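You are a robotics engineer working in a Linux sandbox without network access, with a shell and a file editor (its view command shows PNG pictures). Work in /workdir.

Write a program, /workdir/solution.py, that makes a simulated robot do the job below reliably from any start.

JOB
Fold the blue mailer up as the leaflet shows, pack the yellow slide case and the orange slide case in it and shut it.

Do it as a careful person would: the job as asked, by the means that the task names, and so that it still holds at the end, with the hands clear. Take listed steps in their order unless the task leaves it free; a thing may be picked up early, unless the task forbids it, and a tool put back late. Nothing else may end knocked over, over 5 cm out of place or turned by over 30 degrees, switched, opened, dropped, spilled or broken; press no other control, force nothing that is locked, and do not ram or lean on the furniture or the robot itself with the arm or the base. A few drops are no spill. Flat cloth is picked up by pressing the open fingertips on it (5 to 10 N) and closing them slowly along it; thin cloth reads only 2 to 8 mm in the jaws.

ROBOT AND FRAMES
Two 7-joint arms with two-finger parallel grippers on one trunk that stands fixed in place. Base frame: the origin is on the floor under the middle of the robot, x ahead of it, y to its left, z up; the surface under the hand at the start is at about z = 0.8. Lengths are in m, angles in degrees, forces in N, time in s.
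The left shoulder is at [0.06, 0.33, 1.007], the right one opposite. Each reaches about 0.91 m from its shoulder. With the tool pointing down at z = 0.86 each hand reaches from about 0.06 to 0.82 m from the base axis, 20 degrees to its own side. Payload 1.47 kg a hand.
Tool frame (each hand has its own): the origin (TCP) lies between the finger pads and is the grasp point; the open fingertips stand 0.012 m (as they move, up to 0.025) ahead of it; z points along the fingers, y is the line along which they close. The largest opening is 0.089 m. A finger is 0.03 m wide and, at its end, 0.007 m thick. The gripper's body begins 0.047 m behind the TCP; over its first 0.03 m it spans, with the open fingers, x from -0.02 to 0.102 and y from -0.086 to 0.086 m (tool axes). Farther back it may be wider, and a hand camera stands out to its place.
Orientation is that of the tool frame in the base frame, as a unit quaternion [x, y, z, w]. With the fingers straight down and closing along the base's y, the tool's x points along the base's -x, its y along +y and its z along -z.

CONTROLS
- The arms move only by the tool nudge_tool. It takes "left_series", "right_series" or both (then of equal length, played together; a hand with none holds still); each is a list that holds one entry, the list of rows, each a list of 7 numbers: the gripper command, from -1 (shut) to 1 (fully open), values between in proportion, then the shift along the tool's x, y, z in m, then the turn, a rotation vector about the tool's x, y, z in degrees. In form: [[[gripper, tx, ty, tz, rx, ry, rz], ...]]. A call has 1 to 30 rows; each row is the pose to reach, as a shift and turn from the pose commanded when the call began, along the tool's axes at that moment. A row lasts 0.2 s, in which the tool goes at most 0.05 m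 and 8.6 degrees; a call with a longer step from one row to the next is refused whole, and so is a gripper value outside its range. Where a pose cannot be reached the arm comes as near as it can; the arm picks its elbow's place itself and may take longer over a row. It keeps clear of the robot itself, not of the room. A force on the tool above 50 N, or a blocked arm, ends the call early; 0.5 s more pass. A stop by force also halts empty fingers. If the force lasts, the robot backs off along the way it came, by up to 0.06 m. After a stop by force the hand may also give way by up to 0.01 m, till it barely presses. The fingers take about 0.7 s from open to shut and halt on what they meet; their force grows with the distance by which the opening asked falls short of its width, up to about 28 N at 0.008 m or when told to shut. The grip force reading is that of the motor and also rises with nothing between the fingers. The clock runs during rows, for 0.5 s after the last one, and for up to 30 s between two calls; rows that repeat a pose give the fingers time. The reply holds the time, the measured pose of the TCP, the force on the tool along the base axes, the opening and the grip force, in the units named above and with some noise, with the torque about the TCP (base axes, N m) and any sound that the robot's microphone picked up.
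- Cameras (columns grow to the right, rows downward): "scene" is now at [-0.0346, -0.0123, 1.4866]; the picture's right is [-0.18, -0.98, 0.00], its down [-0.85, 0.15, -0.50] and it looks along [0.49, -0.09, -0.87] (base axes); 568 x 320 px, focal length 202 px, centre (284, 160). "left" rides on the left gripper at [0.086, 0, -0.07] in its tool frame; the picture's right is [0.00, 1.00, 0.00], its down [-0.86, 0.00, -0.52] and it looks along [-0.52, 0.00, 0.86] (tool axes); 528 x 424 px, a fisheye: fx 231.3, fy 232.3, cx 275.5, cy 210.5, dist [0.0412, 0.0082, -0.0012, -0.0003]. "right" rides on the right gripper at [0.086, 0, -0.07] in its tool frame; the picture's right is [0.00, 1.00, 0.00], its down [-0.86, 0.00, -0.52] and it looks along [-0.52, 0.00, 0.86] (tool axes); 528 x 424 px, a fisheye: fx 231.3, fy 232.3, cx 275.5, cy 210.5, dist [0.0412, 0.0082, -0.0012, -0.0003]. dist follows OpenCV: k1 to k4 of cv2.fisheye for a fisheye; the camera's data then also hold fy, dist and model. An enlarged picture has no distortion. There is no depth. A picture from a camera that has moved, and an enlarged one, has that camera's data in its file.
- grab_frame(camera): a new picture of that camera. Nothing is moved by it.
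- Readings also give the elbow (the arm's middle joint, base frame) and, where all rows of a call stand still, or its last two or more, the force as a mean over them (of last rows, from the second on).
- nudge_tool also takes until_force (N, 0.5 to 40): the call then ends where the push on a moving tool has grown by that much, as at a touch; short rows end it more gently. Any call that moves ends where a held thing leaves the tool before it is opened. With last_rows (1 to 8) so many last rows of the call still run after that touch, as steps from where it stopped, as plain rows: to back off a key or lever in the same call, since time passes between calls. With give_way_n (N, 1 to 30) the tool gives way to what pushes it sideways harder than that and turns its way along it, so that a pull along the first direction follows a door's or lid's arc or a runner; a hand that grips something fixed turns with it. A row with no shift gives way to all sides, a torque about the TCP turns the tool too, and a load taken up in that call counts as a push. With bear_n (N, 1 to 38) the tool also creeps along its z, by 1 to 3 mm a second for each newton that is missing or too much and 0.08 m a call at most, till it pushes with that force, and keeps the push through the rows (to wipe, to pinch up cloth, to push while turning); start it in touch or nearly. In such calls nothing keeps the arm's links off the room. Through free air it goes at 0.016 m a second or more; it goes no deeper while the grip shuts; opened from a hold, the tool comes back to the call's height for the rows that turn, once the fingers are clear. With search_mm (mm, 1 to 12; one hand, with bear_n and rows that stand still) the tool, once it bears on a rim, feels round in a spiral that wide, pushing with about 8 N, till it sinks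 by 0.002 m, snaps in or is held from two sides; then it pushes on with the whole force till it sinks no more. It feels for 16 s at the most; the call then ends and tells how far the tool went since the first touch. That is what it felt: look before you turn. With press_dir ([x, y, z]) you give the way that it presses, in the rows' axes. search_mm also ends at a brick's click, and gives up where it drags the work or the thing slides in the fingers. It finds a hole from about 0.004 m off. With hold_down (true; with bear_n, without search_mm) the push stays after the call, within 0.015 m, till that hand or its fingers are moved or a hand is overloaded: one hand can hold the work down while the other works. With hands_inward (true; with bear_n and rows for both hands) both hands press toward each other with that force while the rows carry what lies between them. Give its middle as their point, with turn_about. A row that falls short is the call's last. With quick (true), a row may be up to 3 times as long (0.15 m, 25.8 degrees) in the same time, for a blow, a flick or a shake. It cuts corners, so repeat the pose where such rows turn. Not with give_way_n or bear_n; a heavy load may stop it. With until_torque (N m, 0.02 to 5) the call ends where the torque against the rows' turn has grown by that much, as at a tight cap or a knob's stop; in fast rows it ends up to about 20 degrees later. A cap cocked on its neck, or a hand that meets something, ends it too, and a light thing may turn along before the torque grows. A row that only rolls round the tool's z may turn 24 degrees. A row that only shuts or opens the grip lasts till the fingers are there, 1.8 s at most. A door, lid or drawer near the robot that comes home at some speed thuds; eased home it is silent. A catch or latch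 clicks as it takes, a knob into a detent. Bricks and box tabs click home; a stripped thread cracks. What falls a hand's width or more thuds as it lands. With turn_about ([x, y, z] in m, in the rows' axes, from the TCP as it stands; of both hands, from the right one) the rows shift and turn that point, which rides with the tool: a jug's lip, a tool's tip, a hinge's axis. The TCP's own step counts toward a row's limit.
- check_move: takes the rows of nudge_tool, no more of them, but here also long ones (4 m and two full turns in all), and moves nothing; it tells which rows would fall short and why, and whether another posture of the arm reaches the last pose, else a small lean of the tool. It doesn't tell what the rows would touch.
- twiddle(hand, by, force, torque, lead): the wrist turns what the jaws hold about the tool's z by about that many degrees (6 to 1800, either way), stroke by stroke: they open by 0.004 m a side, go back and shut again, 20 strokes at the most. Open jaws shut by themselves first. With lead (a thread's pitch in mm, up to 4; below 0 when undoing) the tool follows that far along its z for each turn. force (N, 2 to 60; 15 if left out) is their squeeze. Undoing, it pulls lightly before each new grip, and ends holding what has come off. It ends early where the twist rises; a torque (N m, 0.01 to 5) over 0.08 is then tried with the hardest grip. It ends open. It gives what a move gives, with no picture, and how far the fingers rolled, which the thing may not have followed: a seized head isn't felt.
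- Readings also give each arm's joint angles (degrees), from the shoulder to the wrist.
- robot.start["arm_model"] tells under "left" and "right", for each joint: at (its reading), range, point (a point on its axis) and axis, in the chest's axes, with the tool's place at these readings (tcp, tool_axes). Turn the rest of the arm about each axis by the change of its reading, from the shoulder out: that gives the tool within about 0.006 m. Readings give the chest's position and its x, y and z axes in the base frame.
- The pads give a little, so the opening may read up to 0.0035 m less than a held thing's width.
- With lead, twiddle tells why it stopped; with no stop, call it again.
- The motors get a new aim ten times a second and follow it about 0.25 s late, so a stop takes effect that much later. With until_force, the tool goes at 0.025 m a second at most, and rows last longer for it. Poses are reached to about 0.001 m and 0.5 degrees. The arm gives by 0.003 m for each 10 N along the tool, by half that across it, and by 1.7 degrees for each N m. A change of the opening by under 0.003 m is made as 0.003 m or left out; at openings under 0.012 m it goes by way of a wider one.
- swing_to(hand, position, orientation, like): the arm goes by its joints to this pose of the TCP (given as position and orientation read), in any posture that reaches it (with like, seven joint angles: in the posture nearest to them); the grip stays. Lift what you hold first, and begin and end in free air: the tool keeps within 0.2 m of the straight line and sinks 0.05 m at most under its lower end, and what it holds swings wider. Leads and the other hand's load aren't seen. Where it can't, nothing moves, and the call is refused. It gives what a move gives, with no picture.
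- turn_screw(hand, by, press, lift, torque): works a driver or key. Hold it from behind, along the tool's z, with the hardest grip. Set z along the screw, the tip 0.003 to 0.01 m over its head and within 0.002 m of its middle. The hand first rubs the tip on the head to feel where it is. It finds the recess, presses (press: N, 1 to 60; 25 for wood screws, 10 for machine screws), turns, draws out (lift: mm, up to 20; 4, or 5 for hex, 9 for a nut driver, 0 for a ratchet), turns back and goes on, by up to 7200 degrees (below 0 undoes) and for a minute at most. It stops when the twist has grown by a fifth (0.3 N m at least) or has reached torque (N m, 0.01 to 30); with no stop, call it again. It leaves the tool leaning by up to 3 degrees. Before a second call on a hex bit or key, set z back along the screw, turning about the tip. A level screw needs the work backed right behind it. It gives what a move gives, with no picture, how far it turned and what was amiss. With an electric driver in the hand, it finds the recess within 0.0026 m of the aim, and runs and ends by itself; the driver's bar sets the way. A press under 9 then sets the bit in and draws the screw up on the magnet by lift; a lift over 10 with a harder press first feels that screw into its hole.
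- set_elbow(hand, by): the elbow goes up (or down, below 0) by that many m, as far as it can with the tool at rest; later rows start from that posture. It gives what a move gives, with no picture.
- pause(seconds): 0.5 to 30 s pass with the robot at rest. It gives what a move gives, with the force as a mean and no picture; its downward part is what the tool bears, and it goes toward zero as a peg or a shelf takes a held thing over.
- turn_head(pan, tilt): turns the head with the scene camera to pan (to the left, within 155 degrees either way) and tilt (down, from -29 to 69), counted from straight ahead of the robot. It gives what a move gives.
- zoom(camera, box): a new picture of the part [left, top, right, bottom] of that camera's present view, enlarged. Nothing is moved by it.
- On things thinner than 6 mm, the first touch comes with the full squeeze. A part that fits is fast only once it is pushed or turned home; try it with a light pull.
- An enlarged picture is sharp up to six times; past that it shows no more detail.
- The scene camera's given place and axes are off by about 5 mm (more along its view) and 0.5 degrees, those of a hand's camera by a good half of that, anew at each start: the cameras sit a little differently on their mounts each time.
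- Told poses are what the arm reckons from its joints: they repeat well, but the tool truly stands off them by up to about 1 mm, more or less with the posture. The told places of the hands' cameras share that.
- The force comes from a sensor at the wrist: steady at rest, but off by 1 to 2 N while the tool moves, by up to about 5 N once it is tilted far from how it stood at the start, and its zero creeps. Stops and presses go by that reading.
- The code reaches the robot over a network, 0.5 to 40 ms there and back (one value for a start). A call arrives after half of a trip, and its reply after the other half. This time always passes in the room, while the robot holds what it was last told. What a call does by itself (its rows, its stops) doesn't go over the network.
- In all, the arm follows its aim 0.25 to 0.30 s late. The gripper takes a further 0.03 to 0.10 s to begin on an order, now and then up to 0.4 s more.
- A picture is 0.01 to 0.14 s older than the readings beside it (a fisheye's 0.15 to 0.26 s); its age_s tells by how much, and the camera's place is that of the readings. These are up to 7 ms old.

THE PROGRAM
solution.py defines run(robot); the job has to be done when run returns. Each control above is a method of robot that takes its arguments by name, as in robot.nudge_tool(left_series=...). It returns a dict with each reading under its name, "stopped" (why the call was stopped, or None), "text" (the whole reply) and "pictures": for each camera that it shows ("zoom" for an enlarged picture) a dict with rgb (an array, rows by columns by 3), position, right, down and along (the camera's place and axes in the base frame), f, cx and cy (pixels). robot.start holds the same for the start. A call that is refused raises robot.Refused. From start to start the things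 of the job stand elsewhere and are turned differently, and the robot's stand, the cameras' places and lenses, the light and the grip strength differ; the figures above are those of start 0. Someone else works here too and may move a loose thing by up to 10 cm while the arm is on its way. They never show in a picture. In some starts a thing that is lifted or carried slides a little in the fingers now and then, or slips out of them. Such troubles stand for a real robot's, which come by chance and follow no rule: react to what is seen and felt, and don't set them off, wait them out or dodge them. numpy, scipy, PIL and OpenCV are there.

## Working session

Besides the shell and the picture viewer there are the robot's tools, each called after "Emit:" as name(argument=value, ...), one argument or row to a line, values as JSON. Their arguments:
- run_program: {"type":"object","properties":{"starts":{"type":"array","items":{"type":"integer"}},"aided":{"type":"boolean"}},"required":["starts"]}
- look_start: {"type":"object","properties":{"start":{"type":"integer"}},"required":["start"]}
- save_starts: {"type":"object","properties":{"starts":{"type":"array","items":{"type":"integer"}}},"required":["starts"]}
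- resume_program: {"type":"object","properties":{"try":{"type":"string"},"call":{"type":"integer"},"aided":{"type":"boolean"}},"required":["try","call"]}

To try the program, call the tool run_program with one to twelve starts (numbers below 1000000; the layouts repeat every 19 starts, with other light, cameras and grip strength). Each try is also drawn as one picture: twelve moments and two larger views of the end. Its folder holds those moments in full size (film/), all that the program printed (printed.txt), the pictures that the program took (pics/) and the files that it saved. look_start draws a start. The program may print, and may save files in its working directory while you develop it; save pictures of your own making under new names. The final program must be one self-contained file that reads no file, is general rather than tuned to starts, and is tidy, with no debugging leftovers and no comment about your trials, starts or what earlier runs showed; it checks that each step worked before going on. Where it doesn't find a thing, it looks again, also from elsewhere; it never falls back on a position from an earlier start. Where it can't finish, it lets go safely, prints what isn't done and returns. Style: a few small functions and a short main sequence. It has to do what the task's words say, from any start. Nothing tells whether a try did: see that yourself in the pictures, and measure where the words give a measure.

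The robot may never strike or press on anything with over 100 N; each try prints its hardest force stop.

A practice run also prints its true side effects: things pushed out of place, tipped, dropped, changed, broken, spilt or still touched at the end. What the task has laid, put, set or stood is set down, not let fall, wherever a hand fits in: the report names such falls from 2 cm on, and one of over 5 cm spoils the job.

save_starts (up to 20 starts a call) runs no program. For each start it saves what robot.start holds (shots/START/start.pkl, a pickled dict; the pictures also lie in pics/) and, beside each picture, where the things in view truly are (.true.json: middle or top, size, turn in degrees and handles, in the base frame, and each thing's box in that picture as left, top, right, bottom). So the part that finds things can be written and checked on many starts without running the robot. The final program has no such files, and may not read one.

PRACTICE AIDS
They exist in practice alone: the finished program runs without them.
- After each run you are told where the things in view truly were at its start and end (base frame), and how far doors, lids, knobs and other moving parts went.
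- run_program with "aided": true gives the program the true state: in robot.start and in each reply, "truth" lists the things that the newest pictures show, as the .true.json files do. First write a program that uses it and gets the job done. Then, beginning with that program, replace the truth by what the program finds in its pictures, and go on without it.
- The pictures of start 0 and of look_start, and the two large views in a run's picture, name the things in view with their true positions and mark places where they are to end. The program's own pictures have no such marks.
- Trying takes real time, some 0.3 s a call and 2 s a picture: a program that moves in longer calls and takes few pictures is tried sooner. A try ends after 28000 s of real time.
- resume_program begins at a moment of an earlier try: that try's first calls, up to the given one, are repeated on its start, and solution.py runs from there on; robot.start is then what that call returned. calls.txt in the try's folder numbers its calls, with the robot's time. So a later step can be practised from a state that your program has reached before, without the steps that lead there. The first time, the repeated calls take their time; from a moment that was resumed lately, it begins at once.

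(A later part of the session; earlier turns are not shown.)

Emit:
run_program(
  starts=[190,191,193,194,195,196,198,199,200,202,204,207],
)

```text
start 190: the program ran to its end; ended at 739 s after 418 calls; force stops 0; side effects: none; picture: runs/058_start190/film.png
truly, at the start (base frame, m): blue mailer middle [0.33, 0.018, 0.816], turned 0.0 degrees; yellow slide case middle [0.262, -0.24, 0.824], turned 0.0 degrees; blue mailer inside top [0.33, 0.02, 0.818], turned 0.0 degrees; orange slide case middle [0.396, -0.299, 0.823], turned 24.0 degrees; blue mailer right back ear middle [0.429, 0.117, 0.816], turned to 0.0 degrees (shut 90.0, open 0.0); blue mailer right side middle [0.429, 0.018, 0.816], turned to -0.0 degrees (shut 90.0, open 0.0); blue mailer back wall middle [0.33, 0.118, 0.816], turned to -0.0 degrees (shut 90.0, open 0.0); packing board middle [0.33, 0.045, 0.807], turned -90.0 degrees; mailer leaflet middle [0.58, 0.045, 0.933], turned -90.0 degrees; blue mailer right lid wing middle [0.419, 0.215, 0.816], turned to 0.0 degrees (shut 90.0, open 0.0); blue mailer lid middle [0.33, 0.212, 0.816], turned to 0.0 degrees (shut 90.0, open 0.0); blue mailer right front ear middle [0.429, -0.083, 0.816], turned to -0.0 degrees (shut 90.0, open 0.0); blue mailer front wall middle [0.33, -0.081, 0.816], turned to -0.0 degrees (shut 90.0, open 0.0); blue mailer left back ear middle [0.231, 0.117, 0.816], turned to 0.0 degrees (shut 90.0, open 0.0); blue mailer left side middle [0.231, 0.018, 0.816], turned to -0.0 degrees (shut 90.0, open 0.0); blue mailer wall top middle [0.33, -0.107, 0.816], turned to 0.0 degrees (shut 90.0, open 0.0)
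truly, at the end (base frame, m): blue mailer middle [0.363, 0.018, 0.816], turned -2.0 degrees; yellow slide case middle [0.357, 0.06, 0.827], turned -3.0 degrees; blue mailer inside top [0.363, 0.019, 0.818], turned -2.0 degrees; orange slide case middle [0.415, -0.387, 0.809], turned 19.0 degrees; blue mailer lid flap middle [0.372, 0.226, 0.968], turned to 44.5 degrees (shut 90.0, open 0.0); blue mailer lid middle [0.369, 0.177, 0.898], turned to 5.8 degrees (shut 90.0, open 0.0); blue mailer left lid wing middle [0.301, 0.17, 0.912], turned to 102.4 degrees (shut 90.0, open 0.0); blue mailer right lid wing middle [0.437, 0.164, 0.912], turned to 102.9 degrees (shut 90.0, open 0.0); booklet middle [0.55, -0.41, 0.803], turned -97.0 degrees; booklet middle [0.55, -0.41, 0.801], turned -86.0 degrees; blue mailer back wall middle [0.367, 0.111, 0.831], turned to 40.9 degrees (shut 90.0, open 0.0); box tag middle [0.55, -0.56, 0.8], turned -86.0 degrees; blue mailer left back ear middle [0.315, 0.095, 0.839], turned to 85.6 degrees (shut 90.0, open 0.0); blue mailer right back ear middle [0.417, 0.091, 0.839], turned to 85.0 degrees (shut 90.0, open 0.0); box tag middle [0.55, -0.635, 0.8], turned -95.0 degrees; loan card middle [0.53, 0.45, 0.801], turned -180.0 degrees
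truly, parts that move: blue mailer right back ear turns from 90 (shut) to 0 (open) degrees: 0 at the start, -26.8 to 146.3 on the way, 85 at the end; blue mailer right side turns from 90 (shut) to 0 (open) degrees: -0 at the start, -0 to 145.6 on the way, 89.1 at the end; blue mailer back wall turns from 90 (shut) to 0 (open) degrees: -0 at the start, -0.1 to 86 on the way, 40.9 at the end; blue mailer right lid wing turns from 90 (shut) to 0 (open) degrees: 0 at the start, 0 to 172 on the way, 102.9 at the end; blue mailer lid turns from 90 (shut) to 0 (open) degrees: 0 at the start, -0.1 to 13.7 on the way, 5.8 at the end; blue mailer right front ear turns from 90 (shut) to 0 (open) degrees: -0 at the start, -26.8 to 147.7 on the way, 89.6 at the end; blue mailer front wall turns from 90 (shut) to 0 (open) degrees: -0 at the start, -0 to 90.6 on the way, 89.4 at the end; blue mailer left back ear turns from 90 (shut) to 0 (open) degrees: 0 at the start, -34.5 to 147.8 on the way, 85.6 at the end
Stopped: the orange slide case does not lie flat in the mailer. Not done: pack the orange slide case, shut the lid

start 191: the program ran to its end; ended at 714 s after 381 calls; force stops 0; side effects: none; picture: runs/058_start191/film.png
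truly, at the start (base frame, m): blue mailer middle [0.317, 0.115, 0.816], turned 0.0 degrees; yellow slide case middle [0.235, -0.147, 0.824], turned -84.0 degrees; blue mailer inside top [0.317, 0.117, 0.818], turned 0.0 degrees; orange slide case middle [0.384, -0.133, 0.824], turned -15.0 degrees; mailer leaflet middle [0.58, 0.145, 0.933], turned -90.0 degrees; blue mailer right back ear middle [0.415, 0.214, 0.816], turned to 0.0 degrees (shut 90.0, open 0.0); blue mailer right side middle [0.416, 0.115, 0.816], turned to 0.0 degrees (shut 90.0, open 0.0); blue mailer back wall middle [0.316, 0.214, 0.816], turned to -0.0 degrees (shut 90.0, open 0.0); blue mailer right lid wing middle [0.405, 0.312, 0.816], turned to 0.0 degrees (shut 90.0, open 0.0); packing board middle [0.317, 0.142, 0.807], turned -90.0 degrees; blue mailer inner wall middle [0.317, -0.036, 0.816], turned to 0.0 degrees (shut 90.0, open 0.0); blue mailer lid middle [0.316, 0.308, 0.816], turned to 0.0 degrees (shut 90.0, open 0.0); blue mailer right front ear middle [0.416, 0.014, 0.816], turned to -0.0 degrees (shut 90.0, open 0.0); blue mailer wall top middle [0.317, -0.01, 0.816], turned to 0.0 degrees (shut 90.0, open 0.0); blue mailer front wall middle [0.317, 0.016, 0.816], turned to -0.0 degrees (shut 90.0, open 0.0); booklet middle [0.55, -0.31, 0.803], turned -97.0 degrees
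truly, at the end (base frame, m): blue mailer middle [0.362, 0.114, 0.816], turned -1.0 degrees; blue mailer inside top [0.362, 0.116, 0.818], turned -1.0 degrees; blue mailer wall top middle [0.361, 0.041, 0.862], turned to 80.9 degrees (shut 90.0, open 0.0); blue mailer lid flap middle [0.361, 0.049, 0.843], turned to 86.6 degrees (shut 90.0, open 0.0); blue mailer front wall middle [0.361, 0.037, 0.839], turned to 89.4 degrees (shut 90.0, open 0.0); blue mailer inner wall middle [0.361, 0.045, 0.84], turned to 98.1 degrees (shut 90.0, open 0.0); blue mailer lid middle [0.363, 0.121, 0.861], turned to 92.9 degrees (shut 90.0, open 0.0); blue mailer back wall middle [0.364, 0.192, 0.839], turned to 87.3 degrees (shut 90.0, open 0.0); blue mailer left back ear middle [0.313, 0.189, 0.839], turned to 89.4 degrees (shut 90.0, open 0.0); blue mailer right back ear middle [0.416, 0.186, 0.839], turned to 89.5 degrees (shut 90.0, open 0.0); blue mailer left lid wing middle [0.294, 0.12, 0.844], turned to 101.3 degrees (shut 90.0, open 0.0); blue mailer right lid wing middle [0.431, 0.117, 0.844], turned to 101.4 degrees (shut 90.0, open 0.0); blue mailer left side middle [0.286, 0.116, 0.839], turned to 89.2 degrees (shut 90.0, open 0.0); blue mailer right side middle [0.439, 0.112, 0.839], turned to 89.2 degrees (shut 90.0, open 0.0); packing board middle [0.317, 0.142, 0.807], turned -90.0 degrees; mailer leaflet middle [0.58, 0.145, 0.933], turned -90.0 degrees
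truly, parts that move: blue mailer right back ear turns from 90 (shut) to 0 (open) degrees: 0 at the start, -19.8 to 148 on the way, 89.5 at the end; blue mailer right side turns from 90 (shut) to 0 (open) degrees: 0 at the start, 0 to 143.1 on the way, 89.2 at the end; blue mailer back wall turns from 90 (shut) to 0 (open) degrees: -0 at the start, -0.1 to 90.6 on the way, 87.3 at the end; blue mailer right lid wing turns from 90 (shut) to 0 (open) degrees: 0 at the start, 0 to 172 on the way, 101.4 at the end; blue mailer inner wall turns from 90 (shut) to 0 (open) degrees: 0 at the start, 0 to 112.4 on the way, 98.1 at the end; blue mailer lid turns from 90 (shut) to 0 (open) degrees: 0 at the start, -0.1 to 92.9 on the way, 92.9 at the end; blue mailer right front ear turns from 90 (shut) to 0 (open) degrees: -0 at the start, -19.8 to 147 on the way, 89.6 at the end; blue mailer wall top turns from 90 (shut) to 0 (open) degrees: 0 at the start, 0 to 98.1 on the way, 80.9 at the end

start 193: the program ran to its end; ended at 652 s after 342 calls; force stops 0; side effects: none; picture: runs/058_start193/film.png
truly, at the start (base frame, m): blue mailer middle [0.369, 0.098, 0.816], turned 0.0 degrees; yellow slide case middle [0.303, -0.161, 0.824], turned 0.0 degrees; blue mailer inside top [0.369, 0.1, 0.818], turned 0.0 degrees; orange slide case middle [0.433, -0.189, 0.824], turned 145.0 degrees; blue mailer inner wall middle [0.37, -0.053, 0.816], turned to 0.0 degrees (shut 90.0, open 0.0); blue mailer wall top middle [0.37, -0.027, 0.816], turned to 0.0 degrees (shut 90.0, open 0.0); blue mailer back wall middle [0.368, 0.197, 0.816], turned to -0.0 degrees (shut 90.0, open 0.0); packing board middle [0.369, 0.125, 0.807], turned -90.0 degrees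; blue mailer front wall middle [0.37, -0.001, 0.816], turned to -0.0 degrees (shut 90.0, open 0.0); blue mailer right side middle [0.468, 0.099, 0.816], turned to 0.0 degrees (shut 90.0, open 0.0); blue mailer left side middle [0.27, 0.097, 0.816], turned to 0.0 degrees (shut 90.0, open 0.0); blue mailer left front ear middle [0.271, -0.004, 0.816], turned to -0.0 degrees (shut 90.0, open 0.0); blue mailer right back ear middle [0.467, 0.197, 0.816], turned to 0.0 degrees (shut 90.0, open 0.0); blue mailer left back ear middle [0.269, 0.196, 0.816], turned to 0.0 degrees (shut 90.0, open 0.0); blue mailer right front ear middle [0.469, -0.003, 0.816], turned to -0.0 degrees (shut 90.0, open 0.0); blue mailer lid middle [0.368, 0.291, 0.816], turned to 0.0 degrees (shut 90.0, open 0.0)
truly, at the end (base frame, m): blue mailer middle [0.368, 0.091, 0.816], turned 1.0 degrees; blue mailer inside top [0.368, 0.093, 0.818], turned 1.0 degrees; blue mailer wall top middle [0.369, 0.018, 0.862], turned to 80.0 degrees (shut 90.0, open 0.0); blue mailer lid flap middle [0.369, 0.026, 0.842], turned to 88.1 degrees (shut 90.0, open 0.0); blue mailer front wall middle [0.369, 0.015, 0.839], turned to 89.4 degrees (shut 90.0, open 0.0); blue mailer inner wall middle [0.369, 0.022, 0.84], turned to 99.0 degrees (shut 90.0, open 0.0); blue mailer lid middle [0.368, 0.097, 0.861], turned to 91.8 degrees (shut 90.0, open 0.0); blue mailer back wall middle [0.367, 0.168, 0.839], turned to 88.7 degrees (shut 90.0, open 0.0); blue mailer right back ear middle [0.418, 0.165, 0.839], turned to 89.5 degrees (shut 90.0, open 0.0); blue mailer left back ear middle [0.315, 0.164, 0.839], turned to 89.4 degrees (shut 90.0, open 0.0); blue mailer left lid wing middle [0.299, 0.094, 0.844],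 turned to 100.2 degrees (shut 90.0, open 0.0); blue mailer right lid wing middle [0.436, 0.095, 0.844], turned to 101.8 degrees (shut 90.0, open 0.0); blue mailer left side middle [0.291, 0.09, 0.839], turned to 89.1 degrees (shut 90.0, open 0.0); blue mailer right side middle [0.445, 0.092, 0.839], turned to 89.2 degrees (shut 90.0, open 0.0); packing board middle [0.369, 0.125, 0.807], turned -90.0 degrees; mailer leaflet middle [0.63, 0.145, 0.933], turned -90.0 degrees
truly, parts that move: blue mailer inner wall turns from 90 (shut) to 0 (open) degrees: 0 at the start, 0 to 110.3 on the way, 99 at the end; blue mailer wall top turns from 90 (shut) to 0 (open) degrees: 0 at the start, 0 to 98.4 on the way, 80 at the end; blue mailer back wall turns from 90 (shut) to 0 (open) degrees: -0 at the start, -0.1 to 90.6 on the way, 88.7 at the end; blue mailer front wall turns from 90 (shut) to 0 (open) degrees: -0 at the start, -0.1 to 90.7 on the way, 89.4 at the end; blue mailer right side turns from 90 (shut) to 0 (open) degrees: 0 at the start, 0 to 145.2 on the way, 89.2 at the end; blue mailer left side turns from 90 (shut) to 0 (open) degrees: 0 at the start, 0 to 143.2 on the way, 89.1 at the end; blue mailer left front ear turns from 90 (shut) to 0 (open) degrees: -0 at the start, -20.3 to 148.9 on the way, 89.6 at the end; blue mailer right back ear turns from 90 (shut) to 0 (open) degrees: 0 at the start, -25.5 to 145 on the way, 89.5 at the end

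start 194: the program ran to its end; ended at 662 s after 347 calls; force stops 0; side effects: none; picture: runs/058_start194/film.png
truly, at the start (base frame, m): blue mailer middle [0.38, 0.168, 0.816], turned 0.0 degrees; yellow slide case middle [0.312, -0.09, 0.824], turned 0.0 degrees; blue mailer inside top [0.38, 0.17, 0.818], turned 0.0 degrees; orange slide case middle [0.431, -0.139, 0.824], turned -63.0 degrees; blue mailer back wall middle [0.38, 0.268, 0.816], turned to -0.0 degrees (shut 90.0, open 0.0); blue mailer lid middle [0.38, 0.362, 0.816], turned to 0.0 degrees (shut 90.0, open 0.0); blue mailer left back ear middle [0.281, 0.267, 0.816], turned to 0.0 degrees (shut 90.0, open 0.0); packing board middle [0.38, 0.195, 0.807], turned -90.0 degrees; blue mailer right back ear middle [0.479, 0.267, 0.816], turned to 0.0 degrees (shut 90.0, open 0.0); blue mailer left lid wing middle [0.291, 0.364, 0.816], turned to 0.0 degrees (shut 90.0, open 0.0); blue mailer right lid wing middle [0.469, 0.364, 0.816], turned to 0.0 degrees (shut 90.0, open 0.0); blue mailer left side middle [0.281, 0.168, 0.816], turned to 0.0 degrees (shut 90.0, open 0.0); blue mailer right side middle [0.479, 0.168, 0.816], turned to 0.0 degrees (shut 90.0, open 0.0); blue mailer lid flap middle [0.38, 0.451, 0.816], turned to 0.0 degrees (shut 90.0, open 0.0); mailer leaflet middle [0.63, 0.195, 0.933], turned -90.0 degrees; blue mailer front wall middle [0.38, 0.069, 0.816], turned to -0.0 degrees (shut 90.0, open 0.0)
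truly, at the end (base frame, m): blue mailer middle [0.383, 0.169, 0.816], turned -2.0 degrees; blue mailer inside top [0.383, 0.17, 0.818], turned -2.0 degrees; blue mailer wall top middle [0.381, 0.095, 0.862], turned to 83.2 degrees (shut 90.0, open 0.0); blue mailer front wall middle [0.381, 0.092, 0.839], turned to 89.4 degrees (shut 90.0, open 0.0); blue mailer inner wall middle [0.381, 0.099, 0.84], turned to 95.9 degrees (shut 90.0, open 0.0); blue mailer lid flap middle [0.381, 0.103, 0.839], turned to 85.1 degrees (shut 90.0, open 0.0); blue mailer lid middle [0.383, 0.176, 0.859], turned to 94.5 degrees (shut 90.0, open 0.0); blue mailer back wall middle [0.385, 0.246, 0.839], turned to 87.4 degrees (shut 90.0, open 0.0); blue mailer left back ear middle [0.334, 0.244, 0.839], turned to 89.4 degrees (shut 90.0, open 0.0); blue mailer right back ear middle [0.436, 0.241, 0.839], turned to 89.4 degrees (shut 90.0, open 0.0); blue mailer right lid wing middle [0.451, 0.171, 0.842], turned to 102.2 degrees (shut 90.0, open 0.0); blue mailer left lid wing middle [0.315, 0.175, 0.842], turned to 102.0 degrees (shut 90.0, open 0.0); blue mailer right side middle [0.46, 0.166, 0.839], turned to 89.5 degrees (shut 90.0, open 0.0); blue mailer left side middle [0.307, 0.171, 0.839], turned to 90.1 degrees (shut 90.0, open 0.0); packing board middle [0.38, 0.195, 0.807], turned -90.0 degrees; mailer leaflet middle [0.63, 0.195, 0.933], turned -90.0 degrees
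truly, parts that move: blue mailer back wall turns from 90 (shut) to 0 (open) degrees: -0 at the start, -0.1 to 90.6 on the way, 87.4 at the end; blue mailer lid turns from 90 (shut) to 0 (open) degrees: 0 at the start, -0.2 to 94.5 on the way, 94.5 at the end; blue mailer left back ear turns from 90 (shut) to 0 (open) degrees: 0 at the start, -13.5 to 147.9 on the way, 89.4 at the end; blue mailer right back ear turns from 90 (shut) to 0 (open) degrees: 0 at the start, -24.7 to 145.3 on the way, 89.4 at the end; blue mailer left lid wing turns from 90 (shut) to 0 (open) degrees: 0 at the start, 0 to 172 on the way, 102 at the end; blue mailer right lid wing turns from 90 (shut) to 0 (open) degrees: 0 at the start, 0 to 172 on the way, 102.2 at the end; blue mailer left side turns from 90 (shut) to 0 (open) degrees: 0 at the start, 0 to 140.9 on the way, 90.1 at the end; blue mailer right side turns from 90 (shut) to 0 (open) degrees: 0 at the start, 0 to 144.9 on the way, 89.5 at the end

start 195: the program ran to its end; ended at 712 s after 378 calls; force stops 1, the hardest at 50 N; side effects: none; picture: runs/058_start195/film.png
truly, at the start (base frame, m): blue mailer middle [0.32, 0.051, 0.816], turned 0.0 degrees; yellow slide case middle [0.25, -0.207, 0.824], turned 0.0 degrees; blue mailer inside top [0.32, 0.053, 0.818], turned 0.0 degrees; orange slide case middle [0.377, -0.211, 0.824], turned -22.0 degrees; blue mailer inner wall middle [0.319, -0.1, 0.816], turned to 0.0 degrees (shut 90.0, open 0.0); mailer leaflet middle [0.58, 0.095, 0.933], turned -90.0 degrees; blue mailer right back ear middle [0.419, 0.149, 0.816], turned to 0.0 degrees (shut 90.0, open 0.0); blue mailer right side middle [0.419, 0.051, 0.816], turned to 0.0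 degrees (shut 90.0, open 0.0); blue mailer back wall middle [0.32, 0.15, 0.816], turned to -0.0 degrees (shut 90.0, open 0.0); blue mailer wall top middle [0.319, -0.074, 0.816], turned to 0.0 degrees (shut 90.0, open 0.0); packing board middle [0.32, 0.078, 0.807], turned -90.0 degrees; blue mailer right front ear middle [0.418, -0.051, 0.816], turned to -0.0 degrees (shut 90.0, open 0.0); blue mailer front wall middle [0.319, -0.048, 0.816], turned to -0.0 degrees (shut 90.0, open 0.0); booklet middle [0.55, -0.36, 0.803], turned -97.0 degrees; booklet middle [0.55, -0.36, 0.801], turned -86.0 degrees; blue mailer right lid wing middle [0.41, 0.247, 0.816], turned to 0.0 degrees (shut 90.0, open 0.0)
truly, at the end (base frame, m): blue mailer middle [0.362, 0.049, 0.816], turned -2.0 degrees; blue mailer inside top [0.362, 0.05, 0.818], turned -2.0 degrees; blue mailer wall top middle [0.36, -0.025, 0.862], turned to 88.7 degrees (shut 90.0, open 0.0); blue mailer front wall middle [0.36, -0.028, 0.839], turned to 89.3 degrees (shut 90.0, open 0.0); blue mailer lid flap middle [0.36, -0.016, 0.837], turned to 84.5 degrees (shut 90.0, open 0.0); blue mailer lid middle [0.362, 0.056, 0.858], turned to 95.1 degrees (shut 90.0, open 0.0); blue mailer back wall middle [0.364, 0.126, 0.839], turned to 87.4 degrees (shut 90.0, open 0.0); blue mailer left back ear middle [0.313, 0.124, 0.839], turned to 89.4 degrees (shut 90.0, open 0.0); blue mailer right back ear middle [0.415, 0.121, 0.839], turned to 89.4 degrees (shut 90.0, open 0.0); blue mailer right lid wing middle [0.431, 0.052, 0.841], turned to 101.7 degrees (shut 90.0, open 0.0); blue mailer left lid wing middle [0.294, 0.056, 0.841], turned to 101.9 degrees (shut 90.0, open 0.0); blue mailer right side middle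 [0.438, 0.047, 0.839], turned to 90.0 degrees (shut 90.0, open 0.0); blue mailer left side middle [0.285, 0.051, 0.839], turned to 89.6 degrees (shut 90.0, open 0.0); packing board middle [0.32, 0.078, 0.807], turned -90.0 degrees; mailer leaflet middle [0.58, 0.095, 0.933], turned -90.0 degrees; loan card middle [0.53, 0.5, 0.801], turned -180.0 degrees
truly, parts that move: blue mailer inner wall turns from 90 (shut) to 0 (open) degrees: 0 at the start, 0 to 110.6 on the way, 90.4 at the end; blue mailer right back ear turns from 90 (shut) to 0 (open) degrees: 0 at the start, -19 to 146.8 on the way, 89.4 at the end; blue mailer right side turns from 90 (shut) to 0 (open) degrees: 0 at the start, 0 to 142.8 on the way, 90 at the end; blue mailer back wall turns from 90 (shut) to 0 (open) degrees: -0 at the start, -0.1 to 90.5 on the way, 87.4 at the end; blue mailer wall top turns from 90 (shut) to 0 (open) degrees: 0 at the start, 0 to 97.9 on the way, 88.7 at the end; blue mailer right front ear turns from 90 (shut) to 0 (open) degrees: -0 at the start, -19 to 147 on the way, 89.6 at the end; blue mailer front wall turns from 90 (shut) to 0 (open) degrees: -0 at the start, -0 to 90.7 on the way, 89.3 at the end; blue mailer right lid wing turns from 90 (shut) to 0 (open) degrees: 0 at the start, 0 to 172 on the way, 101.7 at the end

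start 196: the program ran to its end; ended at 679 s after 351 calls; force stops 0; side effects: none; picture: runs/058_start196/film.png
truly, at the start (base frame, m): blue mailer middle [0.38, 0.218, 0.816], turned 0.0 degrees; yellow slide case middle [0.289, -0.023, 0.824], turned -89.0 degrees; blue mailer inside top [0.38, 0.22, 0.818], turned 0.0 degrees; orange slide case middle [0.426, -0.051, 0.824], turned 2.0 degrees; blue mailer right lid wing middle [0.469, 0.415, 0.816], turned to 0.0 degrees (shut 90.0, open 0.0); blue mailer right back ear middle [0.479, 0.317, 0.816], turned to 0.0 degrees (shut 90.0, open 0.0); blue mailer lid middle [0.38, 0.412, 0.816], turned to 0.0 degrees (shut 90.0, open 0.0); blue mailer lid flap middle [0.38, 0.501, 0.816], turned to 0.0 degrees (shut 90.0, open 0.0); mailer leaflet middle [0.63, 0.245, 0.933], turned -90.0 degrees; blue mailer inner wall middle [0.38, 0.068, 0.816], turned to 0.0 degrees (shut 90.0, open 0.0); blue mailer back wall middle [0.38, 0.318, 0.816], turned to -0.0 degrees (shut 90.0, open 0.0); blue mailer wall top middle [0.38, 0.093, 0.816], turned to 0.0 degrees (shut 90.0, open 0.0); blue mailer front wall middle [0.38, 0.119, 0.816], turned to -0.0 degrees (shut 90.0, open 0.0); blue mailer left lid wing middle [0.291, 0.415, 0.816], turned to 0.0 degrees (shut 90.0, open 0.0); blue mailer right side middle [0.479, 0.218, 0.816], turned to 0.0 degrees (shut 90.0, open 0.0); blue mailer right front ear middle [0.479, 0.117, 0.816], turned to -0.0 degrees (shut 90.0, open 0.0)
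truly, at the end (base frame, m): blue mailer middle [0.379, 0.211, 0.816], turned 0.0 degrees; blue mailer inside top [0.379, 0.213, 0.818], turned 0.0 degrees; blue mailer wall top middle [0.38, 0.137, 0.862], turned to 80.0 degrees (shut 90.0, open 0.0); blue mailer front wall middle [0.38, 0.134, 0.839], turned to 89.4 degrees (shut 90.0, open 0.0); blue mailer inner wall middle [0.38, 0.141, 0.84], turned to 99.0 degrees (shut 90.0, open 0.0); blue mailer lid flap middle [0.38, 0.146, 0.839], turned to 85.1 degrees (shut 90.0, open 0.0); blue mailer lid middle [0.379, 0.218, 0.859], turned to 94.6 degrees (shut 90.0, open 0.0); blue mailer back wall middle [0.379, 0.289, 0.839], turned to 87.4 degrees (shut 90.0, open 0.0); blue mailer left back ear middle [0.328, 0.284, 0.839], turned to 89.4 degrees (shut 90.0, open 0.0); blue mailer right back ear middle [0.43, 0.285, 0.839], turned to 89.4 degrees (shut 90.0, open 0.0); blue mailer left lid wing middle [0.311, 0.215, 0.842], turned to 101.8 degrees (shut 90.0, open 0.0); blue mailer right lid wing middle [0.448, 0.216, 0.842], turned to 102.5 degrees (shut 90.0, open 0.0); blue mailer left side middle [0.303, 0.211, 0.839], turned to 90.4 degrees (shut 90.0, open 0.0); blue mailer right side middle [0.456, 0.211, 0.839], turned to 90.0 degrees (shut 90.0, open 0.0); packing board middle [0.38, 0.245, 0.807], turned -90.0 degrees; mailer leaflet middle [0.63, 0.245, 0.933], turned -90.0 degrees
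truly, parts that move: blue mailer right lid wing turns from 90 (shut) to 0 (open) degrees: 0 at the start, 0 to 172 on the way, 102.5 at the end; blue mailer right back ear turns from 90 (shut) to 0 (open) degrees: 0 at the start, -24.2 to 146.6 on the way, 89.4 at the end; blue mailer lid turns from 90 (shut) to 0 (open) degrees: 0 at the start, -0.2 to 94.6 on the way, 94.6 at the end; blue mailer lid flap turns from 90 (shut) to 0 (open) degrees: 0 at the start, 0 to 99.3 on the way, 85.1 at the end; blue mailer inner wall turns from 90 (shut) to 0 (open) degrees: 0 at the start, 0 to 108.7 on the way, 99 at the end; blue mailer back wall turns from 90 (shut) to 0 (open) degrees: -0 at the start, -0.1 to 90.5 on the way, 87.4 at the end; blue mailer wall top turns from 90 (shut) to 0 (open) degrees: 0 at the start, 0 to 98.4 on the way, 80 at the end; blue mailer front wall turns from 90 (shut) to 0 (open) degrees: -0 at the start, -0 to 90.7 on the way, 89.4 at the end

start 198: the program ran to its end; ended at 693 s after 363 calls; force stops 0; side effects: none; picture: runs/058_start198/film.png
truly, at the start (base frame, m): blue mailer middle [0.38, 0.118, 0.816], turned 0.0 degrees; yellow slide case middle [0.333, -0.092, 0.824], turned -1.0 degrees; blue mailer inside top [0.38, 0.12, 0.818], turned 0.0 degrees; orange slide case middle [0.446, -0.172, 0.824], turned -172.0 degrees; blue mailer back wall middle [0.38, 0.218, 0.816], turned to -0.0 degrees (shut 90.0, open 0.0); blue mailer right back ear middle [0.479, 0.217, 0.816], turned to 0.0 degrees (shut 90.0, open 0.0); packing board middle [0.38, 0.145, 0.807], turned -90.0 degrees; blue mailer right side middle [0.479, 0.118, 0.816], turned to 0.0 degrees (shut 90.0, open 0.0); blue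 mailer lid middle [0.38, 0.312, 0.816], turned to 0.0 degrees (shut 90.0, open 0.0); blue mailer right lid wing middle [0.469, 0.315, 0.816], turned to 0.0 degrees (shut 90.0, open 0.0); mailer leaflet middle [0.63, 0.145, 0.933], turned -90.0 degrees; blue mailer left back ear middle [0.281, 0.217, 0.816], turned to 0.0 degrees (shut 90.0, open 0.0); blue mailer left side middle [0.281, 0.118, 0.816], turned to 0.0 degrees (shut 90.0, open 0.0); blue mailer left lid wing middle [0.291, 0.315, 0.816], turned to 0.0 degrees (shut 90.0, open 0.0); blue mailer inner wall middle [0.38, -0.032, 0.816], turned to 0.0 degrees (shut 90.0, open 0.0); blue mailer front wall middle [0.38, 0.019, 0.816], turned to -0.0 degrees (shut 90.0, open 0.0)
truly, at the end (base frame, m): blue mailer middle [0.383, 0.138, 0.816], turned -1.0 degrees; blue mailer inside top [0.383, 0.14, 0.818], turned -1.0 degrees; blue mailer wall top middle [0.381, 0.065, 0.862], turned to 80.1 degrees (shut 90.0, open 0.0); blue mailer front wall middle [0.381, 0.061, 0.839], turned to 89.4 degrees (shut 90.0, open 0.0); blue mailer inner wall middle [0.381, 0.068, 0.84], turned to 98.8 degrees (shut 90.0, open 0.0); blue mailer lid flap middle [0.382, 0.073, 0.841], turned to 86.1 degrees (shut 90.0, open 0.0); blue mailer lid middle [0.383, 0.145, 0.86], turned to 93.5 degrees (shut 90.0, open 0.0); blue mailer back wall middle [0.384, 0.216, 0.839], turned to 87.3 degrees (shut 90.0, open 0.0); blue mailer left back ear middle [0.333, 0.212, 0.839], turned to 89.4 degrees (shut 90.0, open 0.0); blue mailer right back ear middle [0.435, 0.21, 0.839], turned to 89.5 degrees (shut 90.0, open 0.0); blue mailer right lid wing middle [0.451, 0.141, 0.844], turned to 101.6 degrees (shut 90.0, open 0.0); blue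 mailer left lid wing middle [0.314, 0.144, 0.844], turned to 101.8 degrees (shut 90.0, open 0.0); blue mailer right side middle [0.459, 0.137, 0.839], turned to 89.3 degrees (shut 90.0, open 0.0); blue mailer left side middle [0.306, 0.139, 0.839], turned to 89.3 degrees (shut 90.0, open 0.0); packing board middle [0.38, 0.145, 0.807], turned -90.0 degrees; mailer leaflet middle [0.63, 0.145, 0.933], turned -90.0 degrees
truly, parts that move: blue mailer back wall turns from 90 (shut) to 0 (open) degrees: -0 at the start, -0.1 to 90.6 on the way, 87.3 at the end; blue mailer right back ear turns from 90 (shut) to 0 (open) degrees: 0 at the start, -21 to 148.5 on the way, 89.5 at the end; blue mailer right side turns from 90 (shut) to 0 (open) degrees: 0 at the start, 0 to 143.5 on the way, 89.3 at the end; blue mailer lid turns from 90 (shut) to 0 (open) degrees: 0 at the start, -0.3 to 93.5 on the way, 93.5 at the end; blue mailer right lid wing turns from 90 (shut) to 0 (open) degrees: 0 at the start, 0 to 172 on the way, 101.6 at the end; blue mailer left back ear turns from 90 (shut) to 0 (open) degrees: 0 at the start, -27.9 to 145.9 on the way, 89.4 at the end; blue mailer left side turns from 90 (shut) to 0 (open) degrees: 0 at the start, 0 to 146.4 on the way, 89.3 at the end; blue mailer left lid wing turns from 90 (shut) to 0 (open) degrees: 0 at the start, 0 to 172 on the way, 101.8 at the end

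start 199: the program ran to its end; ended at 694 s after 366 calls; force stops 0; side effects: none; picture: runs/058_start199/film.png
truly, at the start (base frame, m): blue mailer middle [0.38, 0.168, 0.816], turned 0.0 degrees; yellow slide case middle [0.313, -0.122, 0.824], turned 83.0 degrees; blue mailer inside top [0.38, 0.17, 0.818], turned 0.0 degrees; orange slide case middle [0.436, -0.152, 0.822], turned -19.0 degrees; blue mailer left side middle [0.281, 0.168, 0.816], turned to 0.0 degrees (shut 90.0, open 0.0); packing board middle [0.38, 0.195, 0.807], turned -90.0 degrees; blue mailer back wall middle [0.38, 0.268, 0.816], turned to -0.0 degrees (shut 90.0, open 0.0); blue mailer front wall middle [0.38, 0.069, 0.816], turned to -0.0 degrees (shut 90.0, open 0.0); blue mailer left back ear middle [0.281, 0.267, 0.816], turned to 0.0 degrees (shut 90.0, open 0.0); blue mailer inner wall middle [0.38, 0.018, 0.816], turned to 0.0 degrees (shut 90.0, open 0.0); blue mailer left front ear middle [0.281, 0.067, 0.816], turned to -0.0 degrees (shut 90.0, open 0.0); blue mailer right side middle [0.479, 0.168, 0.816], turned to 0.0 degrees (shut 90.0, open 0.0); blue mailer wall top middle [0.38, 0.043, 0.816], turned to 0.0 degrees (shut 90.0, open 0.0); blue mailer right back ear middle [0.479, 0.267, 0.816], turned to 0.0 degrees (shut 90.0, open 0.0); blue mailer right front ear middle [0.479, 0.067, 0.816], turned to -0.0 degrees (shut 90.0, open 0.0); blue mailer lid middle [0.38, 0.362, 0.816], turned to 0.0 degrees (shut 90.0, open 0.0)
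truly, at the end (base frame, m): blue mailer middle [0.382, 0.167, 0.816], turned -2.0 degrees; blue mailer inside top [0.382, 0.169, 0.818], turned -2.0 degrees; blue mailer wall top middle [0.38, 0.094, 0.862], turned to 82.0 degrees (shut 90.0, open 0.0); blue mailer lid flap middle [0.381, 0.102, 0.844], turned to 87.3 degrees (shut 90.0, open 0.0); blue mailer front wall middle [0.38, 0.09, 0.839], turned to 89.4 degrees (shut 90.0, open 0.0); blue mailer inner wall middle [0.38, 0.097, 0.84], turned to 97.1 degrees (shut 90.0, open 0.0); blue mailer lid middle [0.383, 0.174, 0.862], turned to 92.3 degrees (shut 90.0, open 0.0); blue mailer back wall middle [0.385, 0.245, 0.839], turned to 87.6 degrees (shut 90.0, open 0.0); blue mailer left back ear middle [0.333, 0.242, 0.839], turned to 89.4 degrees (shut 90.0, open 0.0); blue mailer right back ear middle [0.436, 0.239, 0.839], turned to 89.4 degrees (shut 90.0, open 0.0); blue mailer left lid wing middle [0.314, 0.173, 0.845], turned to 102.0 degrees (shut 90.0, open 0.0); blue mailer right lid wing middle [0.451, 0.169, 0.845], turned to 102.1 degrees (shut 90.0, open 0.0); blue mailer left side middle [0.306, 0.169, 0.839], turned to 89.1 degrees (shut 90.0, open 0.0); blue mailer right side middle [0.459, 0.165, 0.839], turned to 89.1 degrees (shut 90.0, open 0.0); packing board middle [0.38, 0.195, 0.807], turned -90.0 degrees; mailer leaflet middle [0.63, 0.195, 0.933], turned -90.0 degrees
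truly, parts that move: blue mailer left side turns from 90 (shut) to 0 (open) degrees: 0 at the start, 0 to 141.8 on the way, 89.1 at the end; blue mailer back wall turns from 90 (shut) to 0 (open) degrees: -0 at the start, -0.1 to 90.6 on the way, 87.6 at the end; blue mailer front wall turns from 90 (shut) to 0 (open) degrees: -0 at the start, -0.1 to 90.6 on the way, 89.4 at the end; blue mailer left back ear turns from 90 (shut) to 0 (open) degrees: 0 at the start, -16.3 to 147.4 on the way, 89.4 at the end; blue mailer inner wall turns from 90 (shut) to 0 (open) degrees: 0 at the start, 0 to 111.1 on the way, 97.1 at the end; blue mailer left front ear turns from 90 (shut) to 0 (open) degrees: -0 at the start, -16.4 to 147.7 on the way, 89.6 at the end; blue mailer right side turns from 90 (shut) to 0 (open) degrees: 0 at the start, 0 to 142.3 on the way, 89.1 at the end; blue mailer wall top turns from 90 (shut) to 0 (open) degrees: 0 at the start, 0 to 98.3 on the way, 82 at the end

start 200: the program ran to its end; ended at 692 s after 366 calls; force stops 1, the hardest at 50 N; side effects: none; picture: runs/058_start200/film.png
truly, at the start (base frame, m): blue mailer middle [0.372, 0.156, 0.816], turned 1.0 degrees; yellow slide case middle [0.327, -0.12, 0.824], turned 78.0 degrees; blue mailer inside top [0.372, 0.158, 0.818], turned 1.0 degrees; orange slide case middle [0.444, -0.101, 0.824], turned 1.0 degrees; blue mailer back wall middle [0.37, 0.256, 0.816], turned to -0.0 degrees (shut 90.0, open 0.0); blue mailer right back ear middle [0.469, 0.257, 0.816], turned to 0.0 degrees (shut 90.0, open 0.0); blue mailer lid middle [0.369, 0.35, 0.816], turned to 0.0 degrees (shut 90.0, open 0.0); packing board middle [0.372, 0.183, 0.807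], turned -89.0 degrees; blue mailer left back ear middle [0.272, 0.253, 0.816], turned to 0.0 degrees (shut 90.0, open 0.0); blue mailer right side middle [0.471, 0.158, 0.816], turned to 0.0 degrees (shut 90.0, open 0.0); blue mailer right lid wing middle [0.458, 0.354, 0.816], turned to 0.0 degrees (shut 90.0, open 0.0); blue mailer left lid wing middle [0.28, 0.351, 0.816], turned to 0.0 degrees (shut 90.0, open 0.0); blue mailer left side middle [0.273, 0.155, 0.816], turned to 0.0 degrees (shut 90.0, open 0.0); mailer leaflet middle [0.63, 0.195, 0.933], turned -90.0 degrees; blue mailer lid flap middle [0.367, 0.439, 0.816], turned to 0.0 degrees (shut 90.0, open 0.0); blue mailer inner wall middle [0.375, 0.006, 0.816], turned to 0.0 degrees (shut 90.0, open 0.0)
truly, at the end (base frame, m): blue mailer middle [0.374, 0.164, 0.816], turned 0.0 degrees; blue mailer inside top [0.374, 0.166, 0.818], turned 0.0 degrees; blue mailer wall top middle [0.374, 0.09, 0.862], turned to 81.0 degrees (shut 90.0, open 0.0); blue mailer lid flap middle [0.374, 0.099, 0.843], turned to 86.5 degrees (shut 90.0, open 0.0); blue mailer front wall middle [0.374, 0.087, 0.839], turned to 89.4 degrees (shut 90.0, open 0.0); blue mailer inner wall middle [0.374, 0.094, 0.84], turned to 97.9 degrees (shut 90.0, open 0.0); blue mailer lid middle [0.374, 0.171, 0.861], turned to 93.1 degrees (shut 90.0, open 0.0); blue mailer back wall middle [0.374, 0.242, 0.839], turned to 87.3 degrees (shut 90.0, open 0.0); blue mailer left back ear middle [0.323, 0.237, 0.839], turned to 89.5 degrees (shut 90.0, open 0.0); blue mailer right back ear middle [0.425, 0.237, 0.839], turned to 89.5 degrees (shut 90.0, open 0.0); blue mailer left lid wing middle [0.305, 0.168, 0.844], turned to 101.7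 degrees (shut 90.0, open 0.0); blue mailer right lid wing middle [0.443, 0.168, 0.844], turned to 101.4 degrees (shut 90.0, open 0.0); blue mailer left side middle [0.297, 0.164, 0.839], turned to 89.2 degrees (shut 90.0, open 0.0); blue mailer right side middle [0.451, 0.164, 0.839], turned to 89.2 degrees (shut 90.0, open 0.0); packing board middle [0.372, 0.183, 0.807], turned -89.0 degrees; mailer leaflet middle [0.63, 0.195, 0.933], turned -90.0 degrees
truly, parts that move: blue mailer back wall turns from 90 (shut) to 0 (open) degrees: -0 at the start, -0.1 to 90.6 on the way, 87.3 at the end; blue mailer right back ear turns from 90 (shut) to 0 (open) degrees: 0 at the start, -17.3 to 147.8 on the way, 89.5 at the end; blue mailer lid turns from 90 (shut) to 0 (open) degrees: 0 at the start, 0 to 93.1 on the way, 93.1 at the end; blue mailer left back ear turns from 90 (shut) to 0 (open) degrees: 0 at the start, -27.6 to 148.1 on the way, 89.5 at the end; blue mailer right side turns from 90 (shut) to 0 (open) degrees: 0 at the start, 0 to 142.1 on the way, 89.2 at the end; blue mailer right lid wing turns from 90 (shut) to 0 (open) degrees: 0 at the start, 0 to 172 on the way, 101.4 at the end; blue mailer left lid wing turns from 90 (shut) to 0 (open) degrees: 0 at the start, 0 to 172 on the way, 101.7 at the end; blue mailer left side turns from 90 (shut) to 0 (open) degrees: 0 at the start, 0 to 145.9 on the way, 89.2 at the end

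start 202: the program ran to its end; ended at 667 s after 355 calls; force stops 0; side effects: none; picture: runs/058_start202/film.png
truly, at the start (base frame, m): blue mailer middle [0.38, 0.168, 0.816], turned 0.0 degrees; yellow slide case middle [0.312, -0.09, 0.824], turned 0.0 degrees; blue mailer inside top [0.38, 0.17, 0.818], turned 0.0 degrees; orange slide case middle [0.442, -0.124, 0.824], turned -166.0 degrees; blue mailer back wall middle [0.38, 0.268, 0.816], turned to -0.0 degrees (shut 90.0, open 0.0); packing board middle [0.38, 0.195, 0.807], turned -90.0 degrees; blue mailer right back ear middle [0.479, 0.267, 0.816], turned to 0.0 degrees (shut 90.0, open 0.0); blue mailer lid middle [0.38, 0.362, 0.816], turned to 0.0 degrees (shut 90.0, open 0.0); blue mailer left back ear middle [0.281, 0.267, 0.816], turned to 0.0 degrees (shut 90.0, open 0.0); blue mailer right lid wing middle [0.469, 0.365, 0.816], turned to 0.0 degrees (shut 90.0, open 0.0); blue mailer right side middle [0.479, 0.168, 0.816], turned to 0.0 degrees (shut 90.0, open 0.0); blue mailer left lid wing middle [0.291, 0.365, 0.816], turned to 0.0 degrees (shut 90.0, open 0.0); blue mailer left side middle [0.281, 0.168, 0.816], turned to 0.0 degrees (shut 90.0, open 0.0); blue mailer inner wall middle [0.38, 0.018, 0.816], turned to 0.0 degrees (shut 90.0, open 0.0); blue mailer wall top middle [0.38, 0.043, 0.816], turned to 0.0 degrees (shut 90.0, open 0.0); mailer leaflet middle [0.63, 0.195, 0.933], turned -90.0 degrees
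truly, at the end (base frame, m): blue mailer middle [0.381, 0.166, 0.816], turned -1.0 degrees; blue mailer inside top [0.381, 0.168, 0.818], turned -1.0 degrees; blue mailer wall top middle [0.38, 0.093, 0.862], turned to 80.9 degrees (shut 90.0, open 0.0); blue mailer lid flap middle [0.38, 0.101, 0.843], turned to 86.8 degrees (shut 90.0, open 0.0); blue mailer front wall middle [0.38, 0.089, 0.839], turned to 89.4 degrees (shut 90.0, open 0.0); blue mailer inner wall middle [0.38, 0.097, 0.84], turned to 98.1 degrees (shut 90.0, open 0.0); blue mailer lid middle [0.381, 0.173, 0.861], turned to 92.8 degrees (shut 90.0, open 0.0); blue mailer back wall middle [0.382, 0.244, 0.839], turned to 87.3 degrees (shut 90.0, open 0.0); blue mailer left back ear middle [0.331, 0.24, 0.839], turned to 89.5 degrees (shut 90.0, open 0.0); blue mailer right back ear middle [0.434, 0.239, 0.839], turned to 89.5 degrees (shut 90.0, open 0.0); blue mailer left lid wing middle [0.312, 0.171, 0.845], turned to 99.7 degrees (shut 90.0, open 0.0); blue mailer right lid wing middle [0.45, 0.169, 0.845], turned to 101.6 degrees (shut 90.0, open 0.0); blue mailer left side middle [0.304, 0.167, 0.839], turned to 89.1 degrees (shut 90.0, open 0.0); blue mailer right side middle [0.458, 0.165, 0.839], turned to 89.1 degrees (shut 90.0, open 0.0); packing board middle [0.38, 0.195, 0.807], turned -90.0 degrees; mailer leaflet middle [0.63, 0.195, 0.933], turned -90.0 degrees
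truly, parts that move: blue mailer back wall turns from 90 (shut) to 0 (open) degrees: -0 at the start, -0.1 to 90.6 on the way, 87.3 at the end; blue mailer right back ear turns from 90 (shut) to 0 (open) degrees: 0 at the start, -19.3 to 145.8 on the way, 89.5 at the end; blue mailer lid turns from 90 (shut) to 0 (open) degrees: 0 at the start, -0.5 to 92.8 on the way, 92.8 at the end; blue mailer left back ear turns from 90 (shut) to 0 (open) degrees: 0 at the start, -11.6 to 149.7 on the way, 89.5 at the end; blue mailer right lid wing turns from 90 (shut) to 0 (open) degrees: 0 at the start, 0 to 172 on the way, 101.6 at the end; blue mailer right side turns from 90 (shut) to 0 (open) degrees: 0 at the start, 0 to 142.9 on the way, 89.1 at the end; blue mailer left lid wing turns from 90 (shut) to 0 (open) degrees: 0 at the start, 0 to 168.8 on the way, 99.7 at the end; blue mailer left side turns from 90 (shut) to 0 (open) degrees: 0 at the start, 0 to 140 on the way, 89.1 at the end

start 204: the program ran to its end; ended at 686 s after 359 calls; force stops 0; side effects: none; picture: runs/058_start204/film.png
truly, at the start (base frame, m): blue mailer middle [0.32, 0.041, 0.816], turned 1.0 degrees; yellow slide case middle [0.251, -0.237, 0.824], turned 68.0 degrees; blue mailer inside top [0.32, 0.043, 0.818], turned 1.0 degrees; orange slide case middle [0.391, -0.217, 0.824], turned 1.0 degrees; blue mailer right side middle [0.419, 0.042, 0.816], turned to 0.0 degrees (shut 90.0, open 0.0); blue mailer right back ear middle [0.418, 0.141, 0.816], turned to 0.0 degrees (shut 90.0, open 0.0); blue mailer back wall middle [0.319, 0.14, 0.816], turned to -0.0 degrees (shut 90.0, open 0.0); mailer leaflet middle [0.58, 0.095, 0.933], turned -90.0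 degrees; packing board middle [0.32, 0.068, 0.807], turned -89.0 degrees; blue mailer right front ear middle [0.42, -0.06, 0.816], turned to -0.0 degrees (shut 90.0, open 0.0); blue mailer front wall middle [0.321, -0.058, 0.816], turned to -0.0 degrees (shut 90.0, open 0.0); blue mailer right lid wing middle [0.407, 0.238, 0.816], turned to 0.0 degrees (shut 90.0, open 0.0); blue mailer lid middle [0.318, 0.234, 0.816], turned to 0.0 degrees (shut 90.0, open 0.0); blue mailer left side middle [0.221, 0.04, 0.816], turned to 0.0 degrees (shut 90.0, open 0.0); blue mailer left back ear middle [0.22, 0.139, 0.816], turned to 0.0 degrees (shut 90.0, open 0.0); blue mailer wall top middle [0.322, -0.084, 0.816], turned to 0.0 degrees (shut 90.0, open 0.0)
truly, at the end (base frame, m): blue mailer middle [0.359, 0.041, 0.816], turned 0.0 degrees; blue mailer inside top [0.359, 0.043, 0.818], turned 0.0 degrees; blue mailer wall top middle [0.359, -0.032, 0.862], turned to 85.1 degrees (shut 90.0, open 0.0); blue mailer front wall middle [0.359, -0.035, 0.839], turned to 89.4 degrees (shut 90.0, open 0.0); blue mailer inner wall middle [0.359, -0.028, 0.84], turned to 94.0 degrees (shut 90.0, open 0.0); blue mailer lid flap middle [0.359, -0.024, 0.839], turned to 87.3 degrees (shut 90.0, open 0.0); blue mailer lid middle [0.359, 0.047, 0.859], turned to 92.6 degrees (shut 90.0, open 0.0); blue mailer back wall middle [0.36, 0.118, 0.839], turned to 89.0 degrees (shut 90.0, open 0.0); blue mailer left back ear middle [0.309, 0.115, 0.839], turned to 89.5 degrees (shut 90.0, open 0.0); blue mailer right back ear middle [0.411, 0.114, 0.839], turned to 89.5 degrees (shut 90.0, open 0.0); blue mailer left lid wing middle [0.291, 0.045, 0.843], turned to 101.2 degrees (shut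 90.0, open 0.0); blue mailer right lid wing middle [0.428, 0.044, 0.843], turned to 101.9 degrees (shut 90.0, open 0.0); blue mailer left side middle [0.283, 0.042, 0.839], turned to 89.3 degrees (shut 90.0, open 0.0); blue mailer right side middle [0.436, 0.041, 0.839], turned to 89.3 degrees (shut 90.0, open 0.0); packing board middle [0.32, 0.068, 0.807], turned -89.0 degrees; mailer leaflet middle [0.58, 0.095, 0.933], turned -90.0 degrees
truly, parts that move: blue mailer right side turns from 90 (shut) to 0 (open) degrees: 0 at the start, 0 to 144.8 on the way, 89.3 at the end; blue mailer right back ear turns from 90 (shut) to 0 (open) degrees: 0 at the start, -24.6 to 145.1 on the way, 89.5 at the end; blue mailer back wall turns from 90 (shut) to 0 (open) degrees: -0 at the start, -0.1 to 90.6 on the way, 89 at the end; blue mailer right front ear turns from 90 (shut) to 0 (open) degrees: -0 at the start, -24.7 to 147.7 on the way, 89.6 at the end; blue mailer front wall turns from 90 (shut) to 0 (open) degrees: -0 at the start, -0 to 90.7 on the way, 89.4 at the end; blue mailer right lid wing turns from 90 (shut) to 0 (open) degrees: 0 at the start, 0 to 172 on the way, 101.9 at the end; blue mailer lid turns from 90 (shut) to 0 (open) degrees: 0 at the start, -0.1 to 92.6 on the way, 92.6 at the end; blue mailer left side turns from 90 (shut) to 0 (open) degrees: 0 at the start, 0 to 142.9 on the way, 89.3 at the end

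start 207: the program ran to its end; ended at 757 s after 414 calls; force stops 0; side effects: none; picture: runs/058_start207/film.png
truly, at the start (base frame, m): blue mailer middle [0.319, 0.107, 0.816], turned 0.0 degrees; yellow slide case middle [0.249, -0.151, 0.824], turned 0.0 degrees; blue mailer inside top [0.319, 0.109, 0.818], turned 0.0 degrees; orange slide case middle [0.352, -0.202, 0.824], turned 96.0 degrees; blue mailer back wall middle [0.319, 0.206, 0.816], turned to -0.0 degrees (shut 90.0, open 0.0); blue mailer right back ear middle [0.418, 0.205, 0.816], turned to 0.0 degrees (shut 90.0, open 0.0); blue mailer right side middle [0.418, 0.107, 0.816], turned to 0.0 degrees (shut 90.0, open 0.0); packing board middle [0.319, 0.134, 0.807], turned -90.0 degrees; mailer leaflet middle [0.58, 0.145, 0.933], turned -90.0 degrees; blue mailer lid middle [0.319, 0.3, 0.816], turned to 0.0 degrees (shut 90.0, open 0.0); blue mailer left back ear middle [0.22, 0.206, 0.816], turned to 0.0 degrees (shut 90.0, open 0.0); blue mailer left side middle [0.219, 0.108, 0.816], turned to 0.0 degrees (shut 90.0, open 0.0); blue mailer right lid wing middle [0.408, 0.303, 0.816], turned to 0.0 degrees (shut 90.0, open 0.0); blue mailer inner wall middle [0.318, -0.044, 0.816], turned to 0.0 degrees (shut 90.0, open 0.0); blue mailer front wall middle [0.318, 0.008, 0.816], turned to -0.0 degrees (shut 90.0, open 0.0); blue mailer wall top middle [0.318, -0.018, 0.816], turned to 0.0 degrees (shut 90.0, open 0.0)
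truly, at the end (base frame, m): blue mailer middle [0.362, 0.103, 0.816], turned -1.0 degrees; blue mailer inside top [0.362, 0.105, 0.818], turned -1.0 degrees; blue mailer wall top middle [0.36, 0.03, 0.862], turned to 85.0 degrees (shut 90.0, open 0.0); blue mailer front wall middle [0.36, 0.026, 0.839], turned to 89.4 degrees (shut 90.0, open 0.0); blue mailer inner wall middle [0.36, 0.033, 0.84], turned to 94.1 degrees (shut 90.0, open 0.0); blue mailer lid flap middle [0.36, 0.038, 0.84], turned to 85.7 degrees (shut 90.0, open 0.0); blue mailer lid middle [0.362, 0.11, 0.86], turned to 93.9 degrees (shut 90.0, open 0.0); blue mailer back wall middle [0.363, 0.181, 0.839], turned to 87.3 degrees (shut 90.0, open 0.0); blue mailer left back ear middle [0.312, 0.178, 0.839], turned to 89.4 degrees (shut 90.0, open 0.0); blue mailer right back ear middle [0.414, 0.176, 0.839], turned to 89.4 degrees (shut 90.0, open 0.0); blue mailer right lid wing middle [0.43, 0.106, 0.843], turned to 101.7 degrees (shut 90.0, open 0.0); blue mailer left lid wing middle [0.293, 0.109, 0.843], turned to 102.3 degrees (shut 90.0, open 0.0); blue mailer right side middle [0.438, 0.102, 0.839], turned to 89.5 degrees (shut 90.0, open 0.0); blue mailer left side middle [0.285, 0.105, 0.839], turned to 89.5 degrees (shut 90.0, open 0.0); packing board middle [0.319, 0.134, 0.807], turned -90.0 degrees; mailer leaflet middle [0.58, 0.145, 0.933], turned -90.0 degrees
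truly, parts that move: blue mailer back wall turns from 90 (shut) to 0 (open) degrees: -0 at the start, -0.1 to 90.5 on the way, 87.3 at the end; blue mailer right back ear turns from 90 (shut) to 0 (open) degrees: 0 at the start, -20.8 to 147.9 on the way, 89.4 at the end; blue mailer right side turns from 90 (shut) to 0 (open) degrees: 0 at the start, 0 to 143.4 on the way, 89.5 at the end; blue mailer lid turns from 90 (shut) to 0 (open) degrees: 0 at the start, -0.1 to 93.9 on the way, 93.9 at the end; blue mailer left back ear turns from 90 (shut) to 0 (open) degrees: 0 at the start, -26.9 to 148.5 on the way, 89.4 at the end; blue mailer left side turns from 90 (shut) to 0 (open) degrees: 0 at the start, 0 to 145.6 on the way, 89.5 at the end; blue mailer right lid wing turns from 90 (shut) to 0 (open) degrees: 0 at the start, 0 to 172 on the way, 101.7 at the end; blue mailer inner wall turns from 90 (shut) to 0 (open) degrees: 0 at the start, 0 to 109.3 on the way, 94.1 at the end
```

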